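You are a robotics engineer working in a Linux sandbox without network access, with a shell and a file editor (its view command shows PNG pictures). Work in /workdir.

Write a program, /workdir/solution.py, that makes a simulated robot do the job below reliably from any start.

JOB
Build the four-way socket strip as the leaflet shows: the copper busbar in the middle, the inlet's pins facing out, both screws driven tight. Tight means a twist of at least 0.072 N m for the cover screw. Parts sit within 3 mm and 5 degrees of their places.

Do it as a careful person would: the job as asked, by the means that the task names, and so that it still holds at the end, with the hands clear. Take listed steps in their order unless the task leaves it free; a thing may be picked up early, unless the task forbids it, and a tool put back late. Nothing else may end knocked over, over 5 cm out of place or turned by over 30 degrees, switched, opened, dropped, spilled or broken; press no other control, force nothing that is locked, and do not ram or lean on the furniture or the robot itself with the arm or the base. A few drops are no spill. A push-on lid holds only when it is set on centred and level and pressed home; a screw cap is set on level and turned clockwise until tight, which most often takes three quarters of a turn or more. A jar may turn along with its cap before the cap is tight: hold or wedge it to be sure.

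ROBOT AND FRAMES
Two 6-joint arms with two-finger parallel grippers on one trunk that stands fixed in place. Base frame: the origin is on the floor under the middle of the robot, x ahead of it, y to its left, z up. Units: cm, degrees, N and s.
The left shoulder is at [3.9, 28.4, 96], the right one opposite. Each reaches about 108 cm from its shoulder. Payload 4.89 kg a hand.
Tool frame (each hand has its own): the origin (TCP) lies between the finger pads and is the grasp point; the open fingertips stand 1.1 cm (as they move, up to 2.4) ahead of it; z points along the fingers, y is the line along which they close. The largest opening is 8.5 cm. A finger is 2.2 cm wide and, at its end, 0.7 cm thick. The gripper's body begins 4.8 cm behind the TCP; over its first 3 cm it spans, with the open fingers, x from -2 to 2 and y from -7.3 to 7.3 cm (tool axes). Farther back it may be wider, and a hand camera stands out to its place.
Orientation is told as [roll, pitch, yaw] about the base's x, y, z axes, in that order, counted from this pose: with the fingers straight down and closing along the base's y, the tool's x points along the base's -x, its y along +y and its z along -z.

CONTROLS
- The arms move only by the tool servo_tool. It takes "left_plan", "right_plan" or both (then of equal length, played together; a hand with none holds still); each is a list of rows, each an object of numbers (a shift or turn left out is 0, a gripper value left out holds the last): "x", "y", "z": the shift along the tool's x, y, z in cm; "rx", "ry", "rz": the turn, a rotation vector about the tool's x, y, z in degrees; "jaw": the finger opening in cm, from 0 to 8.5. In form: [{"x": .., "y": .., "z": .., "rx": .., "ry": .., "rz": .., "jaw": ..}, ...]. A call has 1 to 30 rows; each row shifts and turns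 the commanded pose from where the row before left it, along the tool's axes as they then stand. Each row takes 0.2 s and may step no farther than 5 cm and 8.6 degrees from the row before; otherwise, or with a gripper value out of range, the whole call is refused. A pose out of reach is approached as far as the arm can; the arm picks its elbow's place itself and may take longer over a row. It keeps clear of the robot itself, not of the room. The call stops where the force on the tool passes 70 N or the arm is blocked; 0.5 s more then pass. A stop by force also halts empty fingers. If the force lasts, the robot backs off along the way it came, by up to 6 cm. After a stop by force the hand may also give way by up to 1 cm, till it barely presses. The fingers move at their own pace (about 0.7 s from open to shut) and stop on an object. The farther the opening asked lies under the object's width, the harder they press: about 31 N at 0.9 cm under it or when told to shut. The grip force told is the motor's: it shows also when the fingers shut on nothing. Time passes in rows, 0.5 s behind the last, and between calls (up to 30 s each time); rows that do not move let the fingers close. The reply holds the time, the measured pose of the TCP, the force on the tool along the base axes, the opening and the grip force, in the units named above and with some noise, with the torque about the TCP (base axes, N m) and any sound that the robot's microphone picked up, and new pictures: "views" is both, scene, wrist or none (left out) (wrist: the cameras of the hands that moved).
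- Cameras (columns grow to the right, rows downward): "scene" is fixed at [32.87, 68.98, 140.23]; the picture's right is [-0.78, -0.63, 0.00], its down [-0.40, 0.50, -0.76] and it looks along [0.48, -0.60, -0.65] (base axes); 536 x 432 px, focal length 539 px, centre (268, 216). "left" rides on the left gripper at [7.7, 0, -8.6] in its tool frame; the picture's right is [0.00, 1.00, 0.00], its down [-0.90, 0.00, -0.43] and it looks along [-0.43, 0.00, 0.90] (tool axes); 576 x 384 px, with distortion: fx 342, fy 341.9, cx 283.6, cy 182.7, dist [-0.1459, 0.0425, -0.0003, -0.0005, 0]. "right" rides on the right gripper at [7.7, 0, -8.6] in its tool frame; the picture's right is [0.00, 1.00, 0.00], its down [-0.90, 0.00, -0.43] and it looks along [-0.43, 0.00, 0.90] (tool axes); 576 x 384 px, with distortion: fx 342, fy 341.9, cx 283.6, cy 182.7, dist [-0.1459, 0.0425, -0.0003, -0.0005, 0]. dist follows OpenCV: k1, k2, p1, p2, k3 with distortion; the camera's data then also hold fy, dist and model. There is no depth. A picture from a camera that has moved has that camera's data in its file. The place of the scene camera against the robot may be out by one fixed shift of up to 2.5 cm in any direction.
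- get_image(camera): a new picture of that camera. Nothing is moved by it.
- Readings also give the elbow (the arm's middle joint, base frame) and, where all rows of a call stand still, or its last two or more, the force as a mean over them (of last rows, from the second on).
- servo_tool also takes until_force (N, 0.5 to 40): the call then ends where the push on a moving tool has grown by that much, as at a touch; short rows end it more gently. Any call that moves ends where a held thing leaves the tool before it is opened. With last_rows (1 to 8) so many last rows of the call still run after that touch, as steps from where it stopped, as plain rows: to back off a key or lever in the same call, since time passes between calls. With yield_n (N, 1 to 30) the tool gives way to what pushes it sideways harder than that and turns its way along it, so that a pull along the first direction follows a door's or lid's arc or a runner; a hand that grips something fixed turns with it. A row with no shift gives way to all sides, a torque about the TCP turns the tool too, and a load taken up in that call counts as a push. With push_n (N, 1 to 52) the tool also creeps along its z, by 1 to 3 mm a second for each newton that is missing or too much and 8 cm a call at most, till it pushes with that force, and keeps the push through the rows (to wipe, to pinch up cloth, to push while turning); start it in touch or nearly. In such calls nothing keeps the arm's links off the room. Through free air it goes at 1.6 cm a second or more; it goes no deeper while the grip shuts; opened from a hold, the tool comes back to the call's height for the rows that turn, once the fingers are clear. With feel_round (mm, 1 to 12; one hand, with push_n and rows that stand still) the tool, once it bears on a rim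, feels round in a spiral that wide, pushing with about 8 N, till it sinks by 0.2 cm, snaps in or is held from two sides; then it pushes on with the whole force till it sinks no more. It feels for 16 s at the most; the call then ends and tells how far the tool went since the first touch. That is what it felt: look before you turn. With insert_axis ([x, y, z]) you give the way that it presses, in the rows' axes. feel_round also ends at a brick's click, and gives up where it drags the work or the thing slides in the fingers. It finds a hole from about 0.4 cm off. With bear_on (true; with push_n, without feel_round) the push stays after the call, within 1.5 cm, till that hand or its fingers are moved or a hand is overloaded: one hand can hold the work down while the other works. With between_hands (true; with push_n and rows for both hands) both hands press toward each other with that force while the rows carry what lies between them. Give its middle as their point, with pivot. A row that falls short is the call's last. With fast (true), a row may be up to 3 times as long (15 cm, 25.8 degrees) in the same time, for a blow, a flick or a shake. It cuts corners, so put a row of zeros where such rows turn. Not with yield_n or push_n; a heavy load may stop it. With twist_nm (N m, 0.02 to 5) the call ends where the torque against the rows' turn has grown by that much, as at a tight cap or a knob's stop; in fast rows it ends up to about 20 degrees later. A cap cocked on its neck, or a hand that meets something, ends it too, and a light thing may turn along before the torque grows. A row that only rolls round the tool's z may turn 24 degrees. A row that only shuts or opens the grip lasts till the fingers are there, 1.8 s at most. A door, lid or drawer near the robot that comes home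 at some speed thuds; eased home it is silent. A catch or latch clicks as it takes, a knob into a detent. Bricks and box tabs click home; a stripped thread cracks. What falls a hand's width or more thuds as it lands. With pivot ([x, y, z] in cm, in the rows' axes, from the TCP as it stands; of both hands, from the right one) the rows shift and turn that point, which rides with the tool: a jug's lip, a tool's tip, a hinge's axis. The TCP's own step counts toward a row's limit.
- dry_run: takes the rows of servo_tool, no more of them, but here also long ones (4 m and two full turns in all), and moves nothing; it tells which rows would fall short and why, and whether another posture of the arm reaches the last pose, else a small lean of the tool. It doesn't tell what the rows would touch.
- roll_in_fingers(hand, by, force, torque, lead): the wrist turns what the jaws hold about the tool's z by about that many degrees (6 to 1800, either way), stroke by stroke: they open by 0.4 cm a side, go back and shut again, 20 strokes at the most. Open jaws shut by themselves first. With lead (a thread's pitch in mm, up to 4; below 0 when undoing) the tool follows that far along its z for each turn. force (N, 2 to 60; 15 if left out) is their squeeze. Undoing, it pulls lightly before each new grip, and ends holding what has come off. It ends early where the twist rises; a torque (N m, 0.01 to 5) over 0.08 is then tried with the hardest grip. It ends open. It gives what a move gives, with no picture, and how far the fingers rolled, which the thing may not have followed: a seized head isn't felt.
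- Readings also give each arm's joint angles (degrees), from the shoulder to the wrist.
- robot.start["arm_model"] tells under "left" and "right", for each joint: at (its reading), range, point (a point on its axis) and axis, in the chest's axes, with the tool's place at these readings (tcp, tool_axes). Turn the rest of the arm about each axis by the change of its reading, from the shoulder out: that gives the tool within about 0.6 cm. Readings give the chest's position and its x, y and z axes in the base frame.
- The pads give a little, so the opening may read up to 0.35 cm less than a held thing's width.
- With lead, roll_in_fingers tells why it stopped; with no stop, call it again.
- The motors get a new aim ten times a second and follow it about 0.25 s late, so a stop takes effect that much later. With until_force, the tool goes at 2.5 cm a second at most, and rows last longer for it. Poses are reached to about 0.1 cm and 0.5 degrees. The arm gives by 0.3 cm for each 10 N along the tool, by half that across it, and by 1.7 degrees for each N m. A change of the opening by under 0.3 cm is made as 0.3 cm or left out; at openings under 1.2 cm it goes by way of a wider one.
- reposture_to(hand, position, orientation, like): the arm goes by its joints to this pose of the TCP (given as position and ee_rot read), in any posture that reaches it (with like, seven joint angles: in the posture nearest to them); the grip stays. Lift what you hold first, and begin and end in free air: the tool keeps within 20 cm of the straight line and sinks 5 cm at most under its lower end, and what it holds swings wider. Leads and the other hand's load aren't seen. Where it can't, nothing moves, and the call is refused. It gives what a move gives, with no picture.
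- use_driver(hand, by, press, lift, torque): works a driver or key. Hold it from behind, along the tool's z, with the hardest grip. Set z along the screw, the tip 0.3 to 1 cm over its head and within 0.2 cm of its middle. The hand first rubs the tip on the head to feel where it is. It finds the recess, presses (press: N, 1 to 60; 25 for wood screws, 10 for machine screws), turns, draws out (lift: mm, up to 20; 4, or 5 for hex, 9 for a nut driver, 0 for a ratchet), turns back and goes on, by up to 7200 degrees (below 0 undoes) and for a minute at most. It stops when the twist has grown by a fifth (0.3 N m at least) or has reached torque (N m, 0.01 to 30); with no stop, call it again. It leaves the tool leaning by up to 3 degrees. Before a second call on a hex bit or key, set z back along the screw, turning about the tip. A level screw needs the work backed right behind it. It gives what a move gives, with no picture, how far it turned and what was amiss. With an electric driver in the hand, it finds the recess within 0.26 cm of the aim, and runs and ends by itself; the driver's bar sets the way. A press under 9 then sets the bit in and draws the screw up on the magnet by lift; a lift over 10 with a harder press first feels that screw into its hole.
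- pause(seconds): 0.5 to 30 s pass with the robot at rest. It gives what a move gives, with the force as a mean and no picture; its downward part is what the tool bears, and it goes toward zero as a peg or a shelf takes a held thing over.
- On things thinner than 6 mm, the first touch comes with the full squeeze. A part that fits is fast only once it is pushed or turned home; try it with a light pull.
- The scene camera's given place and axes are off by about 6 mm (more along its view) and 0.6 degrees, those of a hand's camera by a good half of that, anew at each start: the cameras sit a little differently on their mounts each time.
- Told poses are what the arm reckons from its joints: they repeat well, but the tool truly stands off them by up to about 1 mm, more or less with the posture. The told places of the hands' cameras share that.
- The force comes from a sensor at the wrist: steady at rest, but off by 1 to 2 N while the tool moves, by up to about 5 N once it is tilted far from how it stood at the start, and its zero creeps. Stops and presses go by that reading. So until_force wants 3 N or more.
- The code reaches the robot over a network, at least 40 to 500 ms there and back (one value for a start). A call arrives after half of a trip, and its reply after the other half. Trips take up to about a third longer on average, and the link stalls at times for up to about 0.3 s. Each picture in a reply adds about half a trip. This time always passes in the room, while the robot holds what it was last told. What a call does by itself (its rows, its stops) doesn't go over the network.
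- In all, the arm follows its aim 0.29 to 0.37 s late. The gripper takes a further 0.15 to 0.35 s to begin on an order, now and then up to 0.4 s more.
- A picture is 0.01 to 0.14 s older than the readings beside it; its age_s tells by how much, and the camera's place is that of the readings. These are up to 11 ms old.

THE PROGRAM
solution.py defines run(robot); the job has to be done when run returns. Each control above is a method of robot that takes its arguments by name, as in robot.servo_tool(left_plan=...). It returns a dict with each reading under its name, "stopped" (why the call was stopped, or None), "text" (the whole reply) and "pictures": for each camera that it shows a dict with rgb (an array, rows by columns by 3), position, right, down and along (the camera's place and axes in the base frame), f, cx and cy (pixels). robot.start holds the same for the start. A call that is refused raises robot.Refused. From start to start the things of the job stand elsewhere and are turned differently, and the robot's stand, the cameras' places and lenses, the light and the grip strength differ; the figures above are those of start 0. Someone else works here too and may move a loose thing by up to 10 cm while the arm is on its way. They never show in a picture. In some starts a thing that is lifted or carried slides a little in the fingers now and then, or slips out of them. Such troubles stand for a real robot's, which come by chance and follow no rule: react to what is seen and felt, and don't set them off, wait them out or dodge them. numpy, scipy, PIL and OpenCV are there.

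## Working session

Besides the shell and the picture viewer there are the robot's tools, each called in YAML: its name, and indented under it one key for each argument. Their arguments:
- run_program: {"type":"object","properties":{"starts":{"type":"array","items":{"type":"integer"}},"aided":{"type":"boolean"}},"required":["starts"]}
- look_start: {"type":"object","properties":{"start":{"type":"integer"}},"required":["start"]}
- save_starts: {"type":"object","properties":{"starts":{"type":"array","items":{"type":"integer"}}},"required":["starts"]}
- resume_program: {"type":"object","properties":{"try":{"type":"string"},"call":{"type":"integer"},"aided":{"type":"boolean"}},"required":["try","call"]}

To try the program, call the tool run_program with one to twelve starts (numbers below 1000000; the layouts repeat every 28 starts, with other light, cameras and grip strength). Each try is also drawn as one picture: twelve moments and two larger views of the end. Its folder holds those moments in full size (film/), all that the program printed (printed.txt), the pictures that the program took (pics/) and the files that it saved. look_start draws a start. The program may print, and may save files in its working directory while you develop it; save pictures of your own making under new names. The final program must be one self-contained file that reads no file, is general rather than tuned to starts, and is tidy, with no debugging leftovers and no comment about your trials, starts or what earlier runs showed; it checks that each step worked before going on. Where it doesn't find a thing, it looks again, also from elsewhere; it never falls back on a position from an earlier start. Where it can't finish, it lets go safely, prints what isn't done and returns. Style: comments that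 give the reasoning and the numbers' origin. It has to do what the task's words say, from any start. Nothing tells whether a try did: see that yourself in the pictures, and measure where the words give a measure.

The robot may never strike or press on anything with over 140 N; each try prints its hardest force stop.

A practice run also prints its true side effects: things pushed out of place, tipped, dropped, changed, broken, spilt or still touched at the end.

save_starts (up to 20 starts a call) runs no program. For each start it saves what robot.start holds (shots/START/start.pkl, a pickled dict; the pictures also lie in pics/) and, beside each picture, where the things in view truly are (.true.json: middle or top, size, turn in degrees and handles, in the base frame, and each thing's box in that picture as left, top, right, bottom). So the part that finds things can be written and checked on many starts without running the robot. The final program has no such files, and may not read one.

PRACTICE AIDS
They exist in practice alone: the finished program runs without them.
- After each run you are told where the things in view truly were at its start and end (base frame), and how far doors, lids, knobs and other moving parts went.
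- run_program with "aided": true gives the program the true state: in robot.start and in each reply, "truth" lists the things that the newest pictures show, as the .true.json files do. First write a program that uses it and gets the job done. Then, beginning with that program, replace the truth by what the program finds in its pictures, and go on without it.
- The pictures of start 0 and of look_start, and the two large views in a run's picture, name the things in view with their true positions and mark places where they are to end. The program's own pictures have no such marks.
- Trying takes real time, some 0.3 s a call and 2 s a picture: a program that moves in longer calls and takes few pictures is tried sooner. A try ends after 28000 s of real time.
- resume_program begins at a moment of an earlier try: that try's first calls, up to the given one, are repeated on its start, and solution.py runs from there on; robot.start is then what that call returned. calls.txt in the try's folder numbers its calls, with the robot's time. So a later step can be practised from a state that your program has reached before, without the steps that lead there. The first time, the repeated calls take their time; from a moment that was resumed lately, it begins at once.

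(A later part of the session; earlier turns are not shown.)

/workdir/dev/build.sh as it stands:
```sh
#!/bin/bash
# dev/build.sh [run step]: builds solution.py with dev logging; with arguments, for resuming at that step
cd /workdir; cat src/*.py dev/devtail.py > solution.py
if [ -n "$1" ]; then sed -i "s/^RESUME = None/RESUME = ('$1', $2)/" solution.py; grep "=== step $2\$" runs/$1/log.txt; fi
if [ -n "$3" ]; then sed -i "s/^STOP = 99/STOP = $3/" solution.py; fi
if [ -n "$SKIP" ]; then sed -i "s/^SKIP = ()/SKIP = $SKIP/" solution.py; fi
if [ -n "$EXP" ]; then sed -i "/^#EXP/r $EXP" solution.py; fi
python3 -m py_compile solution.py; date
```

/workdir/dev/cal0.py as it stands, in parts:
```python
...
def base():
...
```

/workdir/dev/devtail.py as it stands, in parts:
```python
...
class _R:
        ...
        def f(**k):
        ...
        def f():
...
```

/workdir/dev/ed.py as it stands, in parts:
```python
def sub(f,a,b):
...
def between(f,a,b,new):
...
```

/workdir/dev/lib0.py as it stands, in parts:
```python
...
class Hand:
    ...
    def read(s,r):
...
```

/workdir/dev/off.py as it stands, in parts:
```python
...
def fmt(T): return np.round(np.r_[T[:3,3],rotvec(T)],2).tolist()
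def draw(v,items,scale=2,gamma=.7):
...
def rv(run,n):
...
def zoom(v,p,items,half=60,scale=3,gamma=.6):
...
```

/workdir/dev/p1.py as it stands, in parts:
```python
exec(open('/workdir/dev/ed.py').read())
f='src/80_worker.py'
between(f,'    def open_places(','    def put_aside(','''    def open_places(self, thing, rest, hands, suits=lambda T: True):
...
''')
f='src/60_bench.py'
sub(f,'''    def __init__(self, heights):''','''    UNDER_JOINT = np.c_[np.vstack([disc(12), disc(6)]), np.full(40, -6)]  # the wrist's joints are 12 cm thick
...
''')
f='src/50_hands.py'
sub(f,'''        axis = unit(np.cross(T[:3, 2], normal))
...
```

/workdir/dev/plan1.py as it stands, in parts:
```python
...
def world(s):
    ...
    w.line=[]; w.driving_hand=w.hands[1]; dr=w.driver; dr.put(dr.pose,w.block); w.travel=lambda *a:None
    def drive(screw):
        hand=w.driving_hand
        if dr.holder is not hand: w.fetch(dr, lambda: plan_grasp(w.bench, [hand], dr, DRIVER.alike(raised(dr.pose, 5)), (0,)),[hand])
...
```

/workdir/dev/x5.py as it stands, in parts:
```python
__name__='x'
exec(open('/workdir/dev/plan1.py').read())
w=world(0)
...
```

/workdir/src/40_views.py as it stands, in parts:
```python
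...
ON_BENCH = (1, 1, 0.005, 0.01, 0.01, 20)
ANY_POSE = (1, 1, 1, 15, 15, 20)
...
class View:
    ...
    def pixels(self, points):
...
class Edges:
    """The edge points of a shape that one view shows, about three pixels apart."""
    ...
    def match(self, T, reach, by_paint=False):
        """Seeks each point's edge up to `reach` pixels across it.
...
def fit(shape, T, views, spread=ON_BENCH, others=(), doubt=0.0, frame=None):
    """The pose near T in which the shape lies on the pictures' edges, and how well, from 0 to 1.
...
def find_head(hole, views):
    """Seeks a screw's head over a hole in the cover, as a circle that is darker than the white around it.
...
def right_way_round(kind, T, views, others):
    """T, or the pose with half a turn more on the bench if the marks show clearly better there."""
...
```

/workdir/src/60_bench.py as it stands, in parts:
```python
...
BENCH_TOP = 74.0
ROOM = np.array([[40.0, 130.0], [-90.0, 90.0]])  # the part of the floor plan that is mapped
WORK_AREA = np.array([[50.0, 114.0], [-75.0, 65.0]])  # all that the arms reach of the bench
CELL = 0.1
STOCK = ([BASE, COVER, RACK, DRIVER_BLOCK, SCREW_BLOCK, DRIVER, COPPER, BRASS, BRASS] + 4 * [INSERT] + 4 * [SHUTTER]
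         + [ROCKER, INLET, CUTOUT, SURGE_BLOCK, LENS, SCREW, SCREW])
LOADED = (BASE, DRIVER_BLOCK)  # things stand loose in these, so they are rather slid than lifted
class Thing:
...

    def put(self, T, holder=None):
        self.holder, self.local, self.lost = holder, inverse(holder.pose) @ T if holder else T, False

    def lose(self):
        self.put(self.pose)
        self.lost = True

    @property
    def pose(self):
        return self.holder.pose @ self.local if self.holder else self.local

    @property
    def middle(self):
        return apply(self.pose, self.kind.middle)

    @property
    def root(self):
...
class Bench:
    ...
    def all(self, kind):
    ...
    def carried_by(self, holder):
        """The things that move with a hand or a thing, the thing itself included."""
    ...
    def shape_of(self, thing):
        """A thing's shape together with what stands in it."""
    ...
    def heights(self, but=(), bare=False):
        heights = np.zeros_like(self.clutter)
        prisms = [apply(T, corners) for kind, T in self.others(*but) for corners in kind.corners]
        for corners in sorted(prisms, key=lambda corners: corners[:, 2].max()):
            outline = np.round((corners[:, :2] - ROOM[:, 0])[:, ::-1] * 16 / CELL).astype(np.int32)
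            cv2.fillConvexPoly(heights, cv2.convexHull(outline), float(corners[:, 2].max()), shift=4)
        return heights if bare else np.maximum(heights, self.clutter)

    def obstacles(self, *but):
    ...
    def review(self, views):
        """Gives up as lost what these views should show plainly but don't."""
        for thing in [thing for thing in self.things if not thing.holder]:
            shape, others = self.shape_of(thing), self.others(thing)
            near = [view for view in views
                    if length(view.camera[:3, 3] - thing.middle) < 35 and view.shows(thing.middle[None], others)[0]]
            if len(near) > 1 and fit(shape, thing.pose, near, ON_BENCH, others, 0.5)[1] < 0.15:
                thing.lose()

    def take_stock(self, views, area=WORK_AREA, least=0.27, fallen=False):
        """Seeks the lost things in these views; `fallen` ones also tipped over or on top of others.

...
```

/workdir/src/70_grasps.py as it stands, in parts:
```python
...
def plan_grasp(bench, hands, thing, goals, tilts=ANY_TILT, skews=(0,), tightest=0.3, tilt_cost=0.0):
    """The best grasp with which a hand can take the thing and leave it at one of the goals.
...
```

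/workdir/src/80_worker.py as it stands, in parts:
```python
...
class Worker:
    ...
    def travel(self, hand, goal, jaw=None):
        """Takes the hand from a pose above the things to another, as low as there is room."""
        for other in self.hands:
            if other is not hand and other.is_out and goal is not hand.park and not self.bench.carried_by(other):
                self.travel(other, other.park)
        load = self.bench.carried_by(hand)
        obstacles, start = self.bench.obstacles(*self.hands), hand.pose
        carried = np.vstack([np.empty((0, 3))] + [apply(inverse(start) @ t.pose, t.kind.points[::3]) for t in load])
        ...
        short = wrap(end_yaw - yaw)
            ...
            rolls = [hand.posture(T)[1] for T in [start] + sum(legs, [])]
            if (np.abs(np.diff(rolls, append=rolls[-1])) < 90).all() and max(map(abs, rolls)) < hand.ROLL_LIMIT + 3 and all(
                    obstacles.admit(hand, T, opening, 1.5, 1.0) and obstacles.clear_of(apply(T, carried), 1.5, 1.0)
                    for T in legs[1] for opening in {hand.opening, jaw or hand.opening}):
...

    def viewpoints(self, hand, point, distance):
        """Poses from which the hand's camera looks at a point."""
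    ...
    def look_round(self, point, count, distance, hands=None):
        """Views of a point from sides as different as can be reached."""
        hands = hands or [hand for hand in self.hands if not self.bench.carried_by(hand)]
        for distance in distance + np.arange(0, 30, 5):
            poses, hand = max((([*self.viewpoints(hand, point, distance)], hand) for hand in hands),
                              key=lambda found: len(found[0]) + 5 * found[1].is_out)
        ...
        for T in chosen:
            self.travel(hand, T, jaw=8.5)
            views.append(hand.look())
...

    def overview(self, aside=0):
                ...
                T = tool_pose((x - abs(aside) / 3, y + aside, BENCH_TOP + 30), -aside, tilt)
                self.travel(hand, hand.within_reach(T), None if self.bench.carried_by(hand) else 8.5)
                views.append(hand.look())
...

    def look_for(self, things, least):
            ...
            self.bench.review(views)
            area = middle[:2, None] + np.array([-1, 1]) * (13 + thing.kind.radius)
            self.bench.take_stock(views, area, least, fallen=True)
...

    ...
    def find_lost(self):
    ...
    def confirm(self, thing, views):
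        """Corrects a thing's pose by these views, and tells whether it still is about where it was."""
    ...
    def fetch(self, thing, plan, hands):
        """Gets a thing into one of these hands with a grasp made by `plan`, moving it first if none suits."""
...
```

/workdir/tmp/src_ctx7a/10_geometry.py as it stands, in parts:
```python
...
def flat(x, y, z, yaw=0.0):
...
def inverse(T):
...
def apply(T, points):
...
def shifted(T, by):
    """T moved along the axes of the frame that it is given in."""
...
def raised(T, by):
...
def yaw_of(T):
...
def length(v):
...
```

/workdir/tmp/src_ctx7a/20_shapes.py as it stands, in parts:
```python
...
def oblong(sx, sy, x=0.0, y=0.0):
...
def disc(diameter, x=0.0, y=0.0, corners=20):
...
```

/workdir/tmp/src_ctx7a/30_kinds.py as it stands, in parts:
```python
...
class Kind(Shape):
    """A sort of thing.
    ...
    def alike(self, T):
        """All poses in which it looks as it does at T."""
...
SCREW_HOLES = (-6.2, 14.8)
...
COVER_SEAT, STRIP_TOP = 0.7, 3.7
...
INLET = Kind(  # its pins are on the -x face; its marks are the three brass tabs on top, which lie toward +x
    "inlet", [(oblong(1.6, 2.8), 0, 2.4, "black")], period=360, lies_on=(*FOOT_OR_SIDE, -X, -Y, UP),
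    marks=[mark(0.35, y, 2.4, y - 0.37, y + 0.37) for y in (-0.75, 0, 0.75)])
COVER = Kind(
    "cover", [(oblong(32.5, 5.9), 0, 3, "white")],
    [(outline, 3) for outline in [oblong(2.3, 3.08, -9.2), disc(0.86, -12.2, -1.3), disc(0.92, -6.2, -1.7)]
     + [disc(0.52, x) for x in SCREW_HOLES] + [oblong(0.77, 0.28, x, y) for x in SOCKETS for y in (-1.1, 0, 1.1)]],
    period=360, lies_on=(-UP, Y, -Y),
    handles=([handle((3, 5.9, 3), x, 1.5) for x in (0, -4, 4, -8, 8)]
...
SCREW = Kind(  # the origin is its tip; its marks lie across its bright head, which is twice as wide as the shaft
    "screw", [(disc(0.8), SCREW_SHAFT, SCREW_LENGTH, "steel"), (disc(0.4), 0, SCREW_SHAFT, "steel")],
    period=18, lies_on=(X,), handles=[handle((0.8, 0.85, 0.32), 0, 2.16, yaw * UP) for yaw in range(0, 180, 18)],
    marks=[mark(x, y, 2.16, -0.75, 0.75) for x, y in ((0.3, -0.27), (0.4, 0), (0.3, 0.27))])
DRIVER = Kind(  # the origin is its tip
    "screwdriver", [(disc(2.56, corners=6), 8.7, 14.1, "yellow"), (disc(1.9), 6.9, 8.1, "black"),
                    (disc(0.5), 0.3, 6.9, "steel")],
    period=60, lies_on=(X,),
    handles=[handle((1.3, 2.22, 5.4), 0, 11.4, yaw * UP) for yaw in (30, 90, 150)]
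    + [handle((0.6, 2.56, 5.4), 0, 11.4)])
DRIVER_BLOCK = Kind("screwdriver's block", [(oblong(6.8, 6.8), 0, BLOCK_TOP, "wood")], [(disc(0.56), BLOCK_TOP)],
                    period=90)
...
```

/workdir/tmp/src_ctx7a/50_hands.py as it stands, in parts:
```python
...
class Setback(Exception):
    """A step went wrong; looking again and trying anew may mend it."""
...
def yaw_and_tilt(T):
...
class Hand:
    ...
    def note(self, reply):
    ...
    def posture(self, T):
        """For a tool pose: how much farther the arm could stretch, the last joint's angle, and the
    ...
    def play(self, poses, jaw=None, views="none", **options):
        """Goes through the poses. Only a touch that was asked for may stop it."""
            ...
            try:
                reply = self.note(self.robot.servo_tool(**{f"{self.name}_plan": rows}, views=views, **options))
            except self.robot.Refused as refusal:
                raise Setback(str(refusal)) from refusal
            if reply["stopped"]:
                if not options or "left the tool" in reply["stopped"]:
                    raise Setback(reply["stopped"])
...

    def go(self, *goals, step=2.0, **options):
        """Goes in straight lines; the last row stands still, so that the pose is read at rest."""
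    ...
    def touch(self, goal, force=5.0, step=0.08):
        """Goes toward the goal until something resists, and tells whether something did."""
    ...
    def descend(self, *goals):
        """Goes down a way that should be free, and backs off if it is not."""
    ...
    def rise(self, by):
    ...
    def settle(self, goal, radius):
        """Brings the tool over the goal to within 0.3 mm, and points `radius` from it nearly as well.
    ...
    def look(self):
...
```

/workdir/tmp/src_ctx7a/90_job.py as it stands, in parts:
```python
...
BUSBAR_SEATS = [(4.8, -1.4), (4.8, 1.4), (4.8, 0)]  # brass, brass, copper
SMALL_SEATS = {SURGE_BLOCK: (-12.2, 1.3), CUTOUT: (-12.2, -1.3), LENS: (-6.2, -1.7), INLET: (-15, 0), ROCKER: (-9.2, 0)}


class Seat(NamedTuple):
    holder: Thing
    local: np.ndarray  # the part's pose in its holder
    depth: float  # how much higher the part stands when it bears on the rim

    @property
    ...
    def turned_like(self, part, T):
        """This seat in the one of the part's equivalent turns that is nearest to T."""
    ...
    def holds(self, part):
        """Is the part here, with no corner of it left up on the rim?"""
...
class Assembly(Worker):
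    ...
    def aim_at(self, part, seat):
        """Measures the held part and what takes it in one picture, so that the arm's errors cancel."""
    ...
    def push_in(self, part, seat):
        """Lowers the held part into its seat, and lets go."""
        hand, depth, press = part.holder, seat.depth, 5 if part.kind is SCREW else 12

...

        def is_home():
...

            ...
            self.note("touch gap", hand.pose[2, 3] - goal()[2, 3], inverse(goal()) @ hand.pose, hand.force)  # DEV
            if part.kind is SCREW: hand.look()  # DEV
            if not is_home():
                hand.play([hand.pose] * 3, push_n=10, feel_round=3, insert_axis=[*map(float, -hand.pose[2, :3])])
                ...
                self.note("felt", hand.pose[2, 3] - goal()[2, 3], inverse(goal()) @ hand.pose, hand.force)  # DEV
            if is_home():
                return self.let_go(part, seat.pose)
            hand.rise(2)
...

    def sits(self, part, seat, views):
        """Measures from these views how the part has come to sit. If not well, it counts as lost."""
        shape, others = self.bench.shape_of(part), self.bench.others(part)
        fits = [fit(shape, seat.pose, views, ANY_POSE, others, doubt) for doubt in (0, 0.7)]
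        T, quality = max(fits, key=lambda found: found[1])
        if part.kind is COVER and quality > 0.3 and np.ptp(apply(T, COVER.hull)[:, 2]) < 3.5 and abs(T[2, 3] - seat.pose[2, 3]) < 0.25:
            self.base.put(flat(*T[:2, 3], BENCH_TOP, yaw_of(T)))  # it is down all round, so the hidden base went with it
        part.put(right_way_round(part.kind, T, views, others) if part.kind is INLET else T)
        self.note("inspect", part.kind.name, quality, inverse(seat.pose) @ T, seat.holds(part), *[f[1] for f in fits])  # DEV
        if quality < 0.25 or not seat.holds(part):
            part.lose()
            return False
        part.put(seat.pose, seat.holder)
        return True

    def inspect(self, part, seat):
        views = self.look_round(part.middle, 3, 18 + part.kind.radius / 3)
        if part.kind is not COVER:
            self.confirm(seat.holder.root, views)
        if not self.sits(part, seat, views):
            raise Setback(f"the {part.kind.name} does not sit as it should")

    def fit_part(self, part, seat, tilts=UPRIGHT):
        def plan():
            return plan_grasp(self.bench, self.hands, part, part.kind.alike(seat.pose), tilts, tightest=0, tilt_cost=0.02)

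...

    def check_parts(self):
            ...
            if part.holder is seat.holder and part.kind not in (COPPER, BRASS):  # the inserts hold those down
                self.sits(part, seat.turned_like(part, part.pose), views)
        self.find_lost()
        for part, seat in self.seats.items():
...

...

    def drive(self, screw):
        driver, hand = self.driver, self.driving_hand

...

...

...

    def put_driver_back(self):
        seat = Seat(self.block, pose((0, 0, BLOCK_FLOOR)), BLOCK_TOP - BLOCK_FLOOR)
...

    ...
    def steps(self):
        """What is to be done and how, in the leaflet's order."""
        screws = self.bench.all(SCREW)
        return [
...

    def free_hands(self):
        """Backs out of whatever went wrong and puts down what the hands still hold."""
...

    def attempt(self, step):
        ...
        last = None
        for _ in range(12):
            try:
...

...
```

View /workdir/runs/025_start9/film.png

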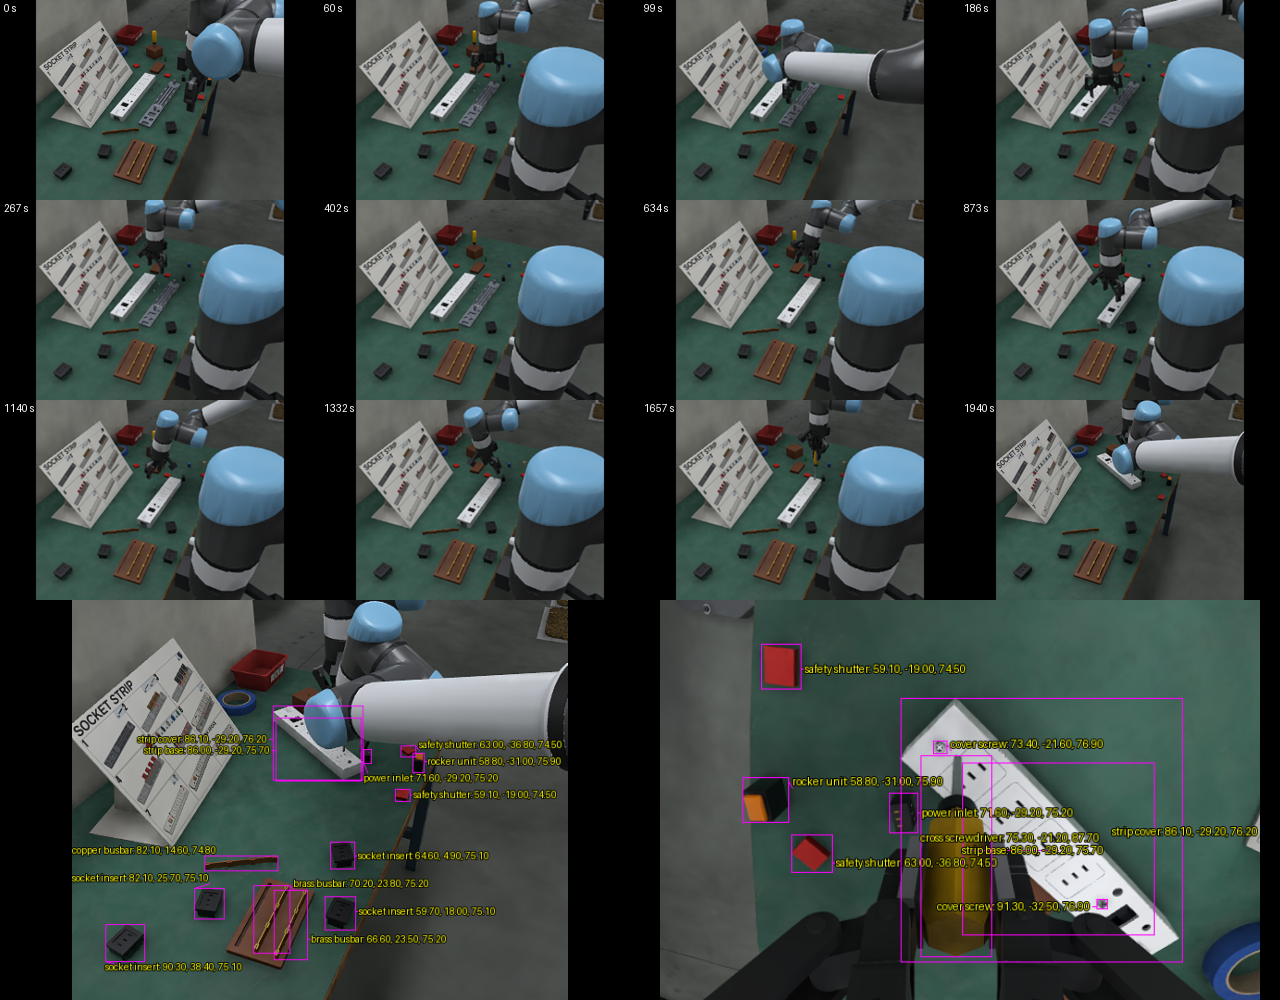

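```bash
cd /workdir && export OMP_NUM_THREADS=1 OPENBLAS_NUM_THREADS=1
cat > /tmp/p.py <<'EOF'
exec(open('/workdir/dev/ed.py').read())
# lost things stay in the way
sub('src/60_bench.py','''        heights = np.zeros_like(self.clutter)
        prisms = [apply(T, corners) for kind, T in self.others(*but) for corners in kind.corners]
        for corners in sorted(prisms, key=lambda corners: corners[:, 2].max()):
            outline = np.round((corners[:, :2] - ROOM[:, 0])[:, ::-1] * 16 / CELL).astype(np.int32)
            cv2.fillConvexPoly(heights, cv2.convexHull(outline), float(corners[:, 2].max()), shift=4)
        return heights if bare else np.maximum(heights, self.clutter)
''','''        """The map of the known things; unless `bare`, also of the clutter and of where lost things may be."""
        heights = np.zeros_like(self.clutter)
        prisms = [apply(T, corners) for kind, T in self.others(*but) for corners in kind.corners]
        for thing in () if bare else self.lost:
            around = (apply(thing.pose, thing.kind.hull)[:, None, :2] + disc(2 * STRAYING)).reshape(-1, 2)
            prisms.append(np.c_[around, np.full(len(around), BENCH_TOP + 4.5)])
        for corners in sorted(prisms, key=lambda corners: corners[:, 2].max()):
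            outline = np.round((corners[:, :2] - ROOM[:, 0])[:, ::-1] * 16 / CELL).astype(np.int32)
            cv2.fillConvexPoly(heights, cv2.convexHull(outline), float(corners[:, 2].max()), shift=4)
        return heights if bare else np.maximum(heights, self.clutter)
''')
sub('src/60_bench.py','''CELL = 0.1
''','''CELL = 0.1
STRAYING = 10  # how far someone else may move a thing
''')
sub('src/80_worker.py','''        hands = hands or [hand for hand in self.hands if not self.bench.carried_by(hand)]
        for distance in distance + np.arange(0, 30, 5):
            poses, hand = max((([*self.viewpoints(hand, point, distance)], hand) for hand in hands),''','''        for distance in distance + np.arange(0, 30, 5):
            poses, hand = max((([*self.viewpoints(hand, point, distance)], hand) for hand in hands or self.hands),''')
sub('src/80_worker.py','''None if self.bench.carried_by(hand) else 8.5)''','''jaw=8.5)''')
sub('src/80_worker.py','''(13 + thing.kind.radius)''','''(STRAYING + 3 + thing.kind.radius)''')
sub('src/80_worker.py','''            thing.lose()
            self.find_lost()
            return False
''','''            thing.lose()
            raise Setback(f"the {kind.name} is no longer where it was")
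''')
sub('src/80_worker.py','''            if (np.abs(np.diff(rolls, append=rolls[-1])) < 90).all() and max(map(abs, rolls)) < hand.ROLL_LIMIT + 3 and all(
''','''            limit = max(hand.ROLL_LIMIT, abs(rolls[0])) + 3
            if (np.abs(np.diff(rolls, append=rolls[-1])) < 90).all() and max(map(abs, rolls)) < limit and all(
''')
sub('src/90_job.py','''ROCKER: (-9.2, 0)}
''','''ROCKER: (-9.2, 0)}
# A screw is taken from the mat and held upright by one grasp, so the hand leans at both ends.
SCREW_TILTS = (60, 55)
SCREW_ENTRY = 0.8  # how deep it goes before the fingertips meet the cover; let go, it drops onto its thread
# A screw's hole takes it within 1 mm, so places 1.4 mm apart leave no gap. The grasp errs most along its x.
PECKS = sorted(np.vstack([disc(0.28, corners=6)[:, ::-1], disc(0.54, corners=12)]), key=lambda at: length(at * (1, 1.3)))
TIGHT = 0.13  # N m: well over the 0.072 asked for, and half of what turns the whole strip on the mat
''')
between('src/90_job.py','''            if part.kind is SCREW: hand.look()  # DEV
''','''            if is_home():
                return''','''            if part.kind is SCREW:  # it would fold over in the fingers if it were rubbed on the cover
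                for at in itertools.takewhile(lambda _: not is_home(), PECKS):
                    over = shifted(goal(depth), flat(0, 0, 0, yaw_and_tilt(hand.pose)[0])[:3, :2] @ at)
                    hand.go(raised(hand.pose, 1.6), raised(over, 1.4), raised(over, 0.4), step=0.6)
                    hand.touch(raised(over, -depth - 0.8), press)
                    self.note("peck", at, flat(0, 0, 0, -yaw_and_tilt(hand.pose)[0])[:3, :3] @ (hand.pose - goal())[:3, 3])  # DEV
            elif not is_home():
                hand.play([hand.pose] * 3, push_n=10, feel_round=3, insert_axis=[*map(float, -hand.pose[2, :3])])
                hand.touch(raised(hand.pose, -depth - 0.8), press)
                self.note("felt", hand.pose[2, 3] - goal()[2, 3], inverse(goal()) @ hand.pose, hand.force)  # DEV
''')
sub('src/90_job.py','5 if part.kind is SCREW else 12','4 if part.kind is SCREW else 12')
between('src/90_job.py','''    def sits(self''','''    def fit_part(''','''    def sits(self, part, seat, views):
        """Measures from these views how the part has come to sit, and tells whether that is as it should."""
        if part.kind is SCREW:  # on its thread, its head is 0.45 cm above the cover
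            head, plain = find_head(raised(seat.pose, SCREW_ENTRY), views)
            self.note("head", head, plain)  # DEV
            return plain > 0.65 and length(head[:2]) < 0.2 and head[2] < 0.8
        shape, others = self.bench.shape_of(part), self.bench.others(part)
        fits = [fit(shape, seat.pose, views, ANY_POSE, others, doubt) for doubt in (0, 0.7)]
        T, quality = max(fits, key=lambda found: found[1])
        if part.kind is COVER and quality > 0.4 and np.abs(apply(T, COVER.hull) - apply(seat.pose, COVER.hull))[:, 2].max() < 0.25:
            self.base.put(flat(*T[:2, 3], BENCH_TOP, yaw_of(T)))  # it is down all round, so the hidden base went with it
        part.put(right_way_round(part.kind, T, views, others) if part.kind is INLET else T)
        self.note("inspect", part.kind.name, quality, inverse(seat.pose) @ T, seat.holds(part), *[f[1] for f in fits])  # DEV
        return quality > 0.25 and seat.holds(part)

    def inspect(self, part, seat):
        views = self.look_round(part.middle, 3, 18 + part.kind.radius / 3)
        if part.kind is not COVER:
            self.confirm(seat.holder.root, views)
        if not self.sits(part, seat, views):
            part.lose()
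            raise Setback(f"the {part.kind.name} does not sit as it should")
        part.put(seat.pose, seat.holder)

''')
sub('src/90_job.py','''                self.sits(part, seat.turned_like(part, part.pose), views)
''','''                seat = seat.turned_like(part, part.pose)
                if self.sits(part, seat, views):
                    part.put(seat.pose, seat.holder)
                else:
                    part.lose()
''')
between('src/90_job.py','''    def drive(self''','''    def put_driver_back(''','''    def drive(self, screw, seat):
        driver, hand = self.driver, self.driving_hand

        def plan():
            return plan_grasp(self.bench, [hand], driver, DRIVER.alike(raised(driver.pose, 5)), (0,))

        def goal(height):
            """The tool's pose with the tip that high over the cover, and the wrist in the middle of its range."""
            tip = raised(seat.pose, SCREW_ENTRY + height)
            return min((tip @ flat(0, 0, 0, yaw) @ inverse(driver.local) for yaw in range(0, 360, 15)),
                       key=lambda T: abs(hand.posture(T)[1]))

        self.fit_part(screw, seat, SCREW_TILTS)
        if driver.holder is not hand:
            self.put_driver_back()
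            self.fetch(driver, plan, [hand])
        self.travel(hand, goal(4))
        if not self.aim_at(driver, seat):
            raise Setback("the strip has moved")
        hand.descend(goal(1.5))  # 0.6 cm over the head
        hand.settle(goal(1.5), 10)
        for _ in range(8):  # a screw takes 6.5 turns, and a call makes about two
            reply = hand.call("use_driver", hand=hand.name, by=3600, press=10, lift=4, torque=TIGHT)
            grown, height = "twist" in (reply["stopped"] or ""), driver.pose[2, 3] - BENCH_TOP - STRIP_TOP
            self.note("drove", reply["turned"], inverse(raised(seat.pose, SCREW_ENTRY)) @ driver.pose, reply["stopped"])  # DEV
            # It is tight once it resists at the very start of a call, with its head (0.35 cm) down on the cover.
            if grown and reply["turned"] < 12 and height < 0.6:
                return hand.rise(3)
            if reply["stopped"] and not grown:
                break
        screw.put(screw.pose)  # to be looked at anew
        raise Setback("the screw does not come tight")

''')
between('src/90_job.py','''        screws = self.bench.all(SCREW)''','''    def free_hands(''','''        screws = [(screw, Seat(self.base, pose((x, 0, STRIP_TOP - SCREW_ENTRY)), SCREW_ENTRY))
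                  for screw, x in zip(self.bench.all(SCREW), SCREW_HOLES)]
        return [("finding the parts", self.survey),
                *((f"fitting the {part.kind.name}", functools.partial(self.fit_part, part, seat))
                  for part, seat in self.seats.items()),
                ("fitting the cover", self.fit_cover),
                *(("setting a screw in", functools.partial(self.fit_part, *screw, SCREW_TILTS)) for screw in screws),
                *(("driving a screw", functools.partial(self.drive, *screw)) for screw in screws),
                ("putting the screwdriver back", self.tidy_up)]

''')
sub('src/90_job.py','for _ in range(12):','for _ in range(15):')
sub('src/50_hands.py','''            try:
                reply = self.note(self.robot.servo_tool(**{f"{self.name}_plan": rows}, views=views, **options))
            except self.robot.Refused as refusal:
                raise Setback(str(refusal)) from refusal
''','''            reply = self.call("servo_tool", **{f"{self.name}_plan": rows}, views=views, **options)
''')
sub('src/50_hands.py','''    @property
    def is_out(''','''    def call(self, control, **arguments):
        try:
            return self.note(getattr(self.robot, control)(**arguments))
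        except self.robot.Refused as refusal:
            raise Setback(str(refusal)) from refusal

    @property
    def is_out(''')
sub('dev/plan1.py','def drive(screw):','def drive(screw,seat):')
EOF
python3 /tmp/p.py; cat > /tmp/x.py <<'EOF'
exec(open('/workdir/dev/off.py').read())
print(np.round(PECKS,2).tolist())
sets=[[rv('023_start4',n) for n in ns] for ns in ((57,58,59),(48,))]+[[rv('023_start9',n) for n in ns] for ns in ((158,159,160),(149,))]
def q(K,B):
    out=[];ob=[]
    for vs in sets:
        T=[T for k,T in vs[0].things if k is DRIVER][0]; Tb=[T for k,T in vs[0].things if k is DRIVER_BLOCK][0]
        Tb,qb=fit(B,Tb,vs,ON_BENCH,[(K,T)],.5); ob.append(qb)
        T,qq=max((fit(K,T,vs,ANY_POSE,[(B,Tb)],d) for d in (0,.7)),key=lambda f:f[1]); out.append(qq)
    return np.round(out,2),np.round(ob,2),fmt(T)
print(q(DRIVER,DRIVER_BLOCK))
for top,cap,w,h,s,bh in ((13.5,2.2,2.56,14.1,6.9,5.2),(13.2,2.2,2.6,14.1,7,5.2),(13.7,2.3,2.6,14.2,7,5.0),(13.0,2.3,2.6,14.2,6.8,5.4),(13.7,2.1,2.6,14.2,7,5.3)):
    K=Kind('d',[(disc(w,corners=6),8.7,top,'yellow'),(disc(cap,corners=6),top,h,'yellow'),(disc(1.9),6.9,8.1,'black'),(disc(.5),.3,6.9,'steel')],period=60)
    B=Kind('b',[(oblong(s,s),0,bh,'wood')],[(disc(.56),bh)],period=90)
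    print(top,cap,w,h,s,bh,*q(K,B))
ims=[zoom(v,apply([T for k,T in v.things if k is DRIVER][0],(0,0,10)),[],80,3,.8) for v in (rv('023_start4',5),rv('023_start4',8),rv('023_start4',57))]
cv2.imwrite('tmp/a.png',np.hstack(ims))
EOF
python3 /tmp/x.py
```

```text
[[0.14, 0.0], [-0.14, -0.0], [-0.07, 0.12], [0.07, 0.12], [0.07, -0.12], [-0.07, -0.12], [-0.26, 0.07], [0.26, 0.07], [-0.26, -0.07], [0.26, -0.07], [0.19, 0.19], [-0.19, 0.19], [-0.19, -0.19], [0.19, -0.19], [0.07, 0.26], [-0.07, 0.26], [-0.07, -0.26], [0.07, -0.26]]
(array([0.32, 0.36, 0.37, 0.6 ]), array([0.39, 0.56, 0.44, 0.51]), [95.19, -45.25, 75.53, -3.4, 0.75, 99.08])
13.5 2.2 2.56 14.1 6.9 5.2 [0.28 0.33 0.39 0.51] [0.52 0.7  0.67 0.62] [95.01, -44.99, 75.76, -1.76, 0.33, 99.19]
13.2 2.2 2.6 14.1 7 5.2 [0.31 0.33 0.38 0.51] [0.64 0.68 0.69 0.7 ] [95.41, -45.53, 75.81, -4.97, 1.07, 98.9]
13.7 2.3 2.6 14.2 7 5.0 [0.38 0.34 0.4  0.52] [0.46 0.69 0.69 0.69] [95.11, -45.12, 75.4, -1.97, 0.41, 99.26]
13.0 2.3 2.6 14.2 6.8 5.4 [0.35 0.32 0.34 0.54] [0.39 0.61 0.51 0.58] [95.55, -45.67, 75.87, -6.51, 1.26, 98.91]
13.7 2.1 2.6 14.2 7 5.3 [0.39 0.39 0.43 0.55] [0.66 0.67 0.69 0.67] [94.99, -44.95, 75.35, -0.4, -0.01, 98.9]Traceback (most recent call last):
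  File "/tmp/x.py", line 16, in <module>
    ims=[zoom(v,apply([T for k,T in v.things if k is DRIVER][0],(0,0,10)),[],80,3,.8) for v in (rv('023_start4',5),rv('023_start4',8),rv('023_start4',57))]
                      ~~~~~~~~~~~~~~~~~~~~~~~~~~~~~~~~~~~~~~^^^
IndexError: list index out of range
```

View /workdir/tmp/a.png

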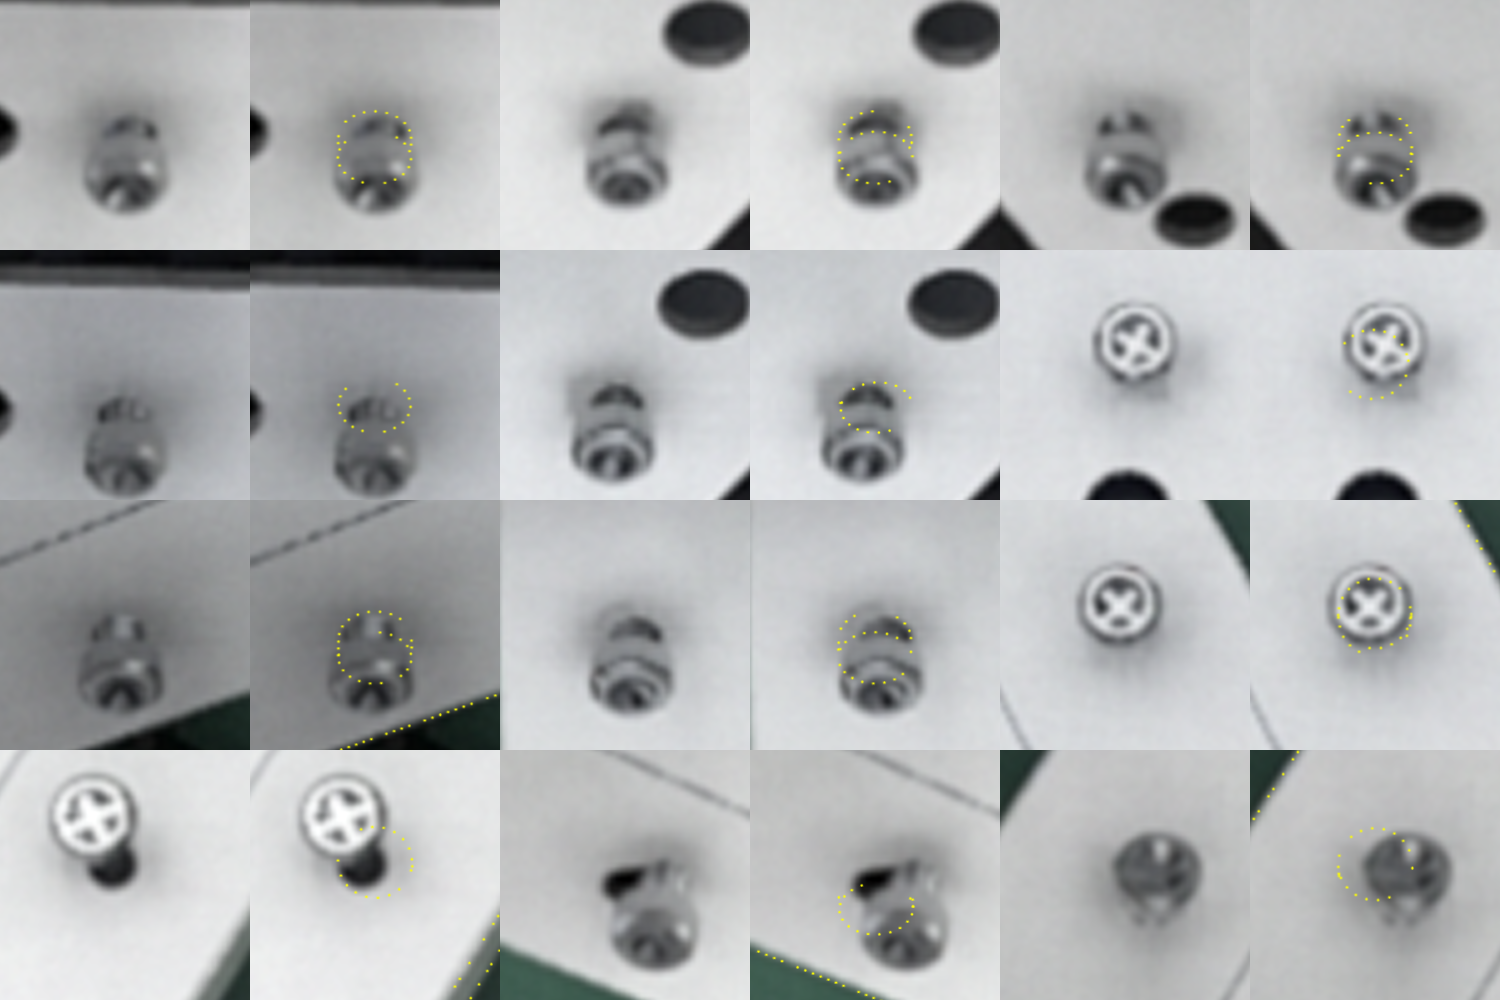

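```bash
cd /workdir && export OMP_NUM_THREADS=1 OPENBLAS_NUM_THREADS=1 && cat >> dev/off.py <<'EOF'
def why(v,S,T,oth,half=80,scale=3,at=None):
    """overlay: red = edge not found, blue = paint wrong, green = fine"""
    e=Edges(v,S,T,oth); pts,rate,miss,sure=e.match(T,2); found=sure/(1+(miss/np.maximum(.9,.045*length(rate)))**4)
    im=draw(v,[],scale,.8)
    for u,f,p,o in zip(v.pixels(pts),found,e.painted,e.outline): cv2.circle(im,tuple(int(a) for a in (u+.5)*scale),1,(0,0,255) if f<.5 else (255,0,0) if o and p<.5 else (0,255,0),-1)
    u=(v.pixels(apply(T,S.middle if at is None else at))+.5)*scale
    return cv2.getRectSubPix(im,(2*half*scale,2*half*scale),(float(u[0]),float(u[1])))
EOF
cat > /tmp/x.py <<'EOF'
exec(open('/workdir/dev/off.py').read())
K=Kind('d',[(disc(2.58,corners=6),8.7,13.7,'yellow'),(disc(2.15,corners=6),13.7,14.2,'yellow'),(disc(1.9),6.9,8.1,'black'),(disc(.5),.3,6.9,'steel')],period=60)
B=Kind('b',[(oblong(7,7),0,5.25,'wood')],[(disc(.56),5.25)],period=90); ims=[]
for vs in ([rv('023_start4',n) for n in (57,58,59)],[rv('023_start9',n) for n in (158,159,160)]):
    T=[T for k,T in vs[0].things if k is DRIVER][0]; Tb=[T for k,T in vs[0].things if k is DRIVER_BLOCK][0]
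    Tb,qb=fit(B,Tb,vs,ON_BENCH,[(K,T)],.5); T,qq=max((fit(K,T,vs,ANY_POSE,[(B,Tb)],d) for d in (0,.7)),key=lambda f:f[1])
    ims.append(np.hstack([why(v,K,T,[(B,Tb)],70,3,(0,0,11)) for v in vs]))
cv2.imwrite('tmp/a.png',np.vstack(ims))
EOF
python3 /tmp/x.py
```

```text
(no output)
```

View /workdir/tmp/a.png

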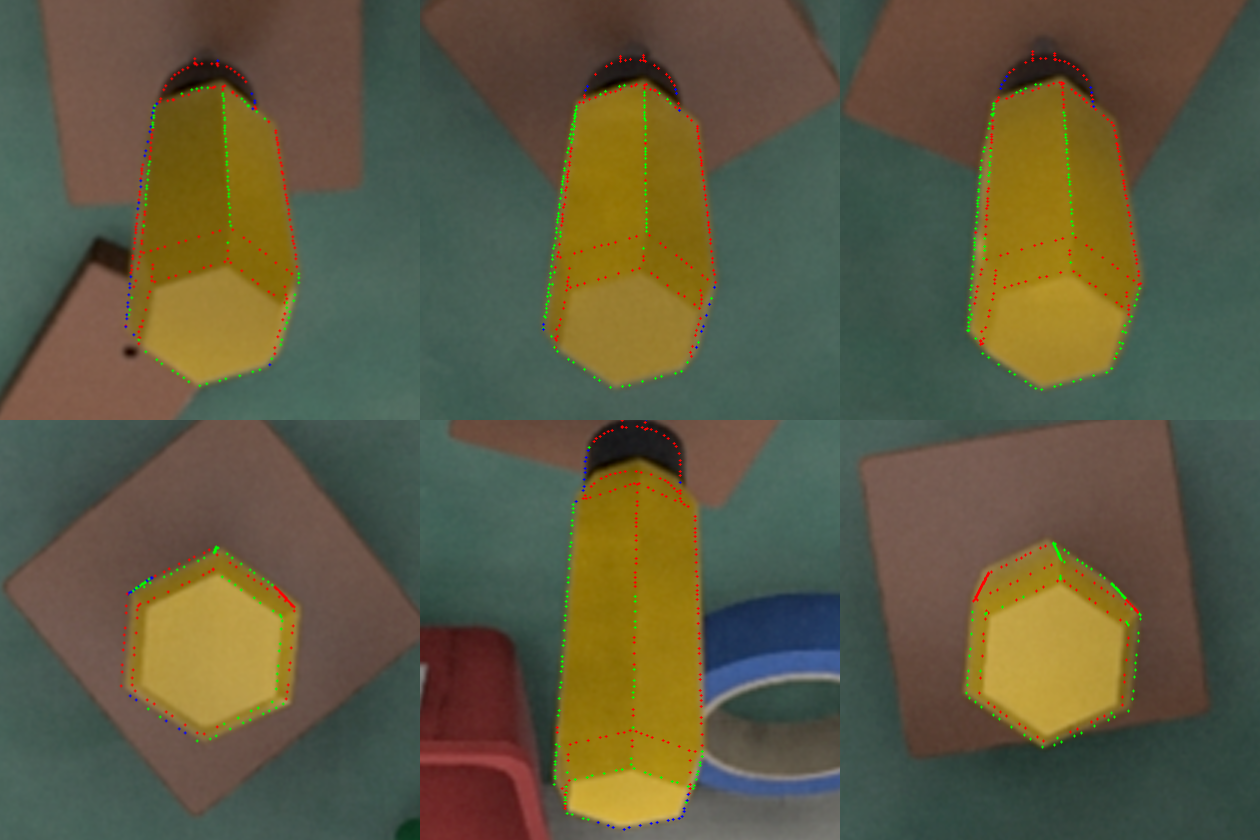

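```bash
cd /workdir && export OMP_NUM_THREADS=1 OPENBLAS_NUM_THREADS=1 && cat > /tmp/x.py <<'EOF'
exec(open('/workdir/dev/off.py').read())
sets=[[rv('023_start4',n) for n in ns] for ns in ((57,58,59),(48,))]+[[rv('023_start9',n) for n in ns] for ns in ((158,159,160),(149,))]
B=Kind('b',[(oblong(7,7),0,5.25,'wood')],[(disc(.56),5.25)],period=90)
Tbs=[fit(B,[T for k,T in vs[0].things if k is DRIVER_BLOCK][0],vs,ON_BENCH,[(DRIVER,[T for k,T in vs[0].things if k is DRIVER][0])],.5)[0] for vs in sets]
def q(p):
    K=Kind('d',[(disc(p[0],corners=6),p[1],p[2],'yellow'),(disc(p[3]),p[4],p[5],'black'),(disc(.5),.3,p[4],'steel')],period=60)
    out=[]
    for vs,Tb in zip(sets,Tbs):
        T=[T for k,T in vs[0].things if k is DRIVER][0]; T=flat(*Tb[:2,3],74.8,yaw_of(T))
        out.append(max(fit(K,T,vs,(.1,.1,.02,3,3,10),[(B,Tb)],d,T)[1] for d in (0,.7)))
    return np.mean(out),np.round(out,2)
p=np.array([2.56,8.7,14.1,1.9,6.9,8.1]); best=q(p); print(best)
for it in range(3):
    for i,s in enumerate((.06,.2,.15,.1,.15,.3)):
        for sg in (1,-1):
            p2=p.copy(); p2[i]+=sg*s; r=q(p2)
            if r[0]>best[0]: p,best=p2,r; break
    print(p,best)
EOF
python3 /tmp/x.py
```

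```text
(np.float64(0.36048040861277014), array([0.32, 0.32, 0.36, 0.44]))
[ 2.62  8.7  13.95  2.    7.05  8.1 ] (np.float64(0.4574381303508578), array([0.4 , 0.4 , 0.46, 0.57]))
[ 2.68  8.9  13.8   1.9   6.9   8.1 ] (np.float64(0.4971794620031592), array([0.4 , 0.41, 0.57, 0.61]))
[ 2.68  8.7  13.8   1.9   6.9   8.1 ] (np.float64(0.5090437087601697), array([0.42, 0.41, 0.59, 0.62]))
```

```bash
cd /workdir && export OMP_NUM_THREADS=1 OPENBLAS_NUM_THREADS=1 && cat > /tmp/p.py <<'EOF'
exec(open('/workdir/dev/ed.py').read())
sub('src/30_kinds.py','(disc(2.56, corners=6), 8.7, 14.1, "yellow")','(disc(2.64, corners=6), 8.7, 13.9, "yellow")')
sub('src/30_kinds.py','oblong(6.8, 6.8)','oblong(7, 7)')
EOF
python3 /tmp/p.py; python3 dev/plan1.py 0 6 9 17; dev/build.sh; grep -n "^SKIP\|^RESUME\|^STOP" solution.py
```

```text
0 19s (shr:r-25s30>40) (bae:l-0S>13) cov:l-0 (scw:r-15>42) scr:l55 (scw:l-25>35) scr:l55
6 11s cov:r-20 (scw:r-15>35) scr:r55 (scw:r-35s30>31) scr:l55 (sck:r25S>10) (sck:r25S>8)
9 7s cov:r0 scr:r55 (scw:r0s15>15) scr:r55
17 20s (cor:l-47s30>47) (int:l-15>28) cov:r0 (scw:r-42s15>44) scr:l55 scr:r55
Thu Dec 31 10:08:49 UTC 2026
1915:RESUME = None
1916:STOP = 99
1917:SKIP = ()
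```

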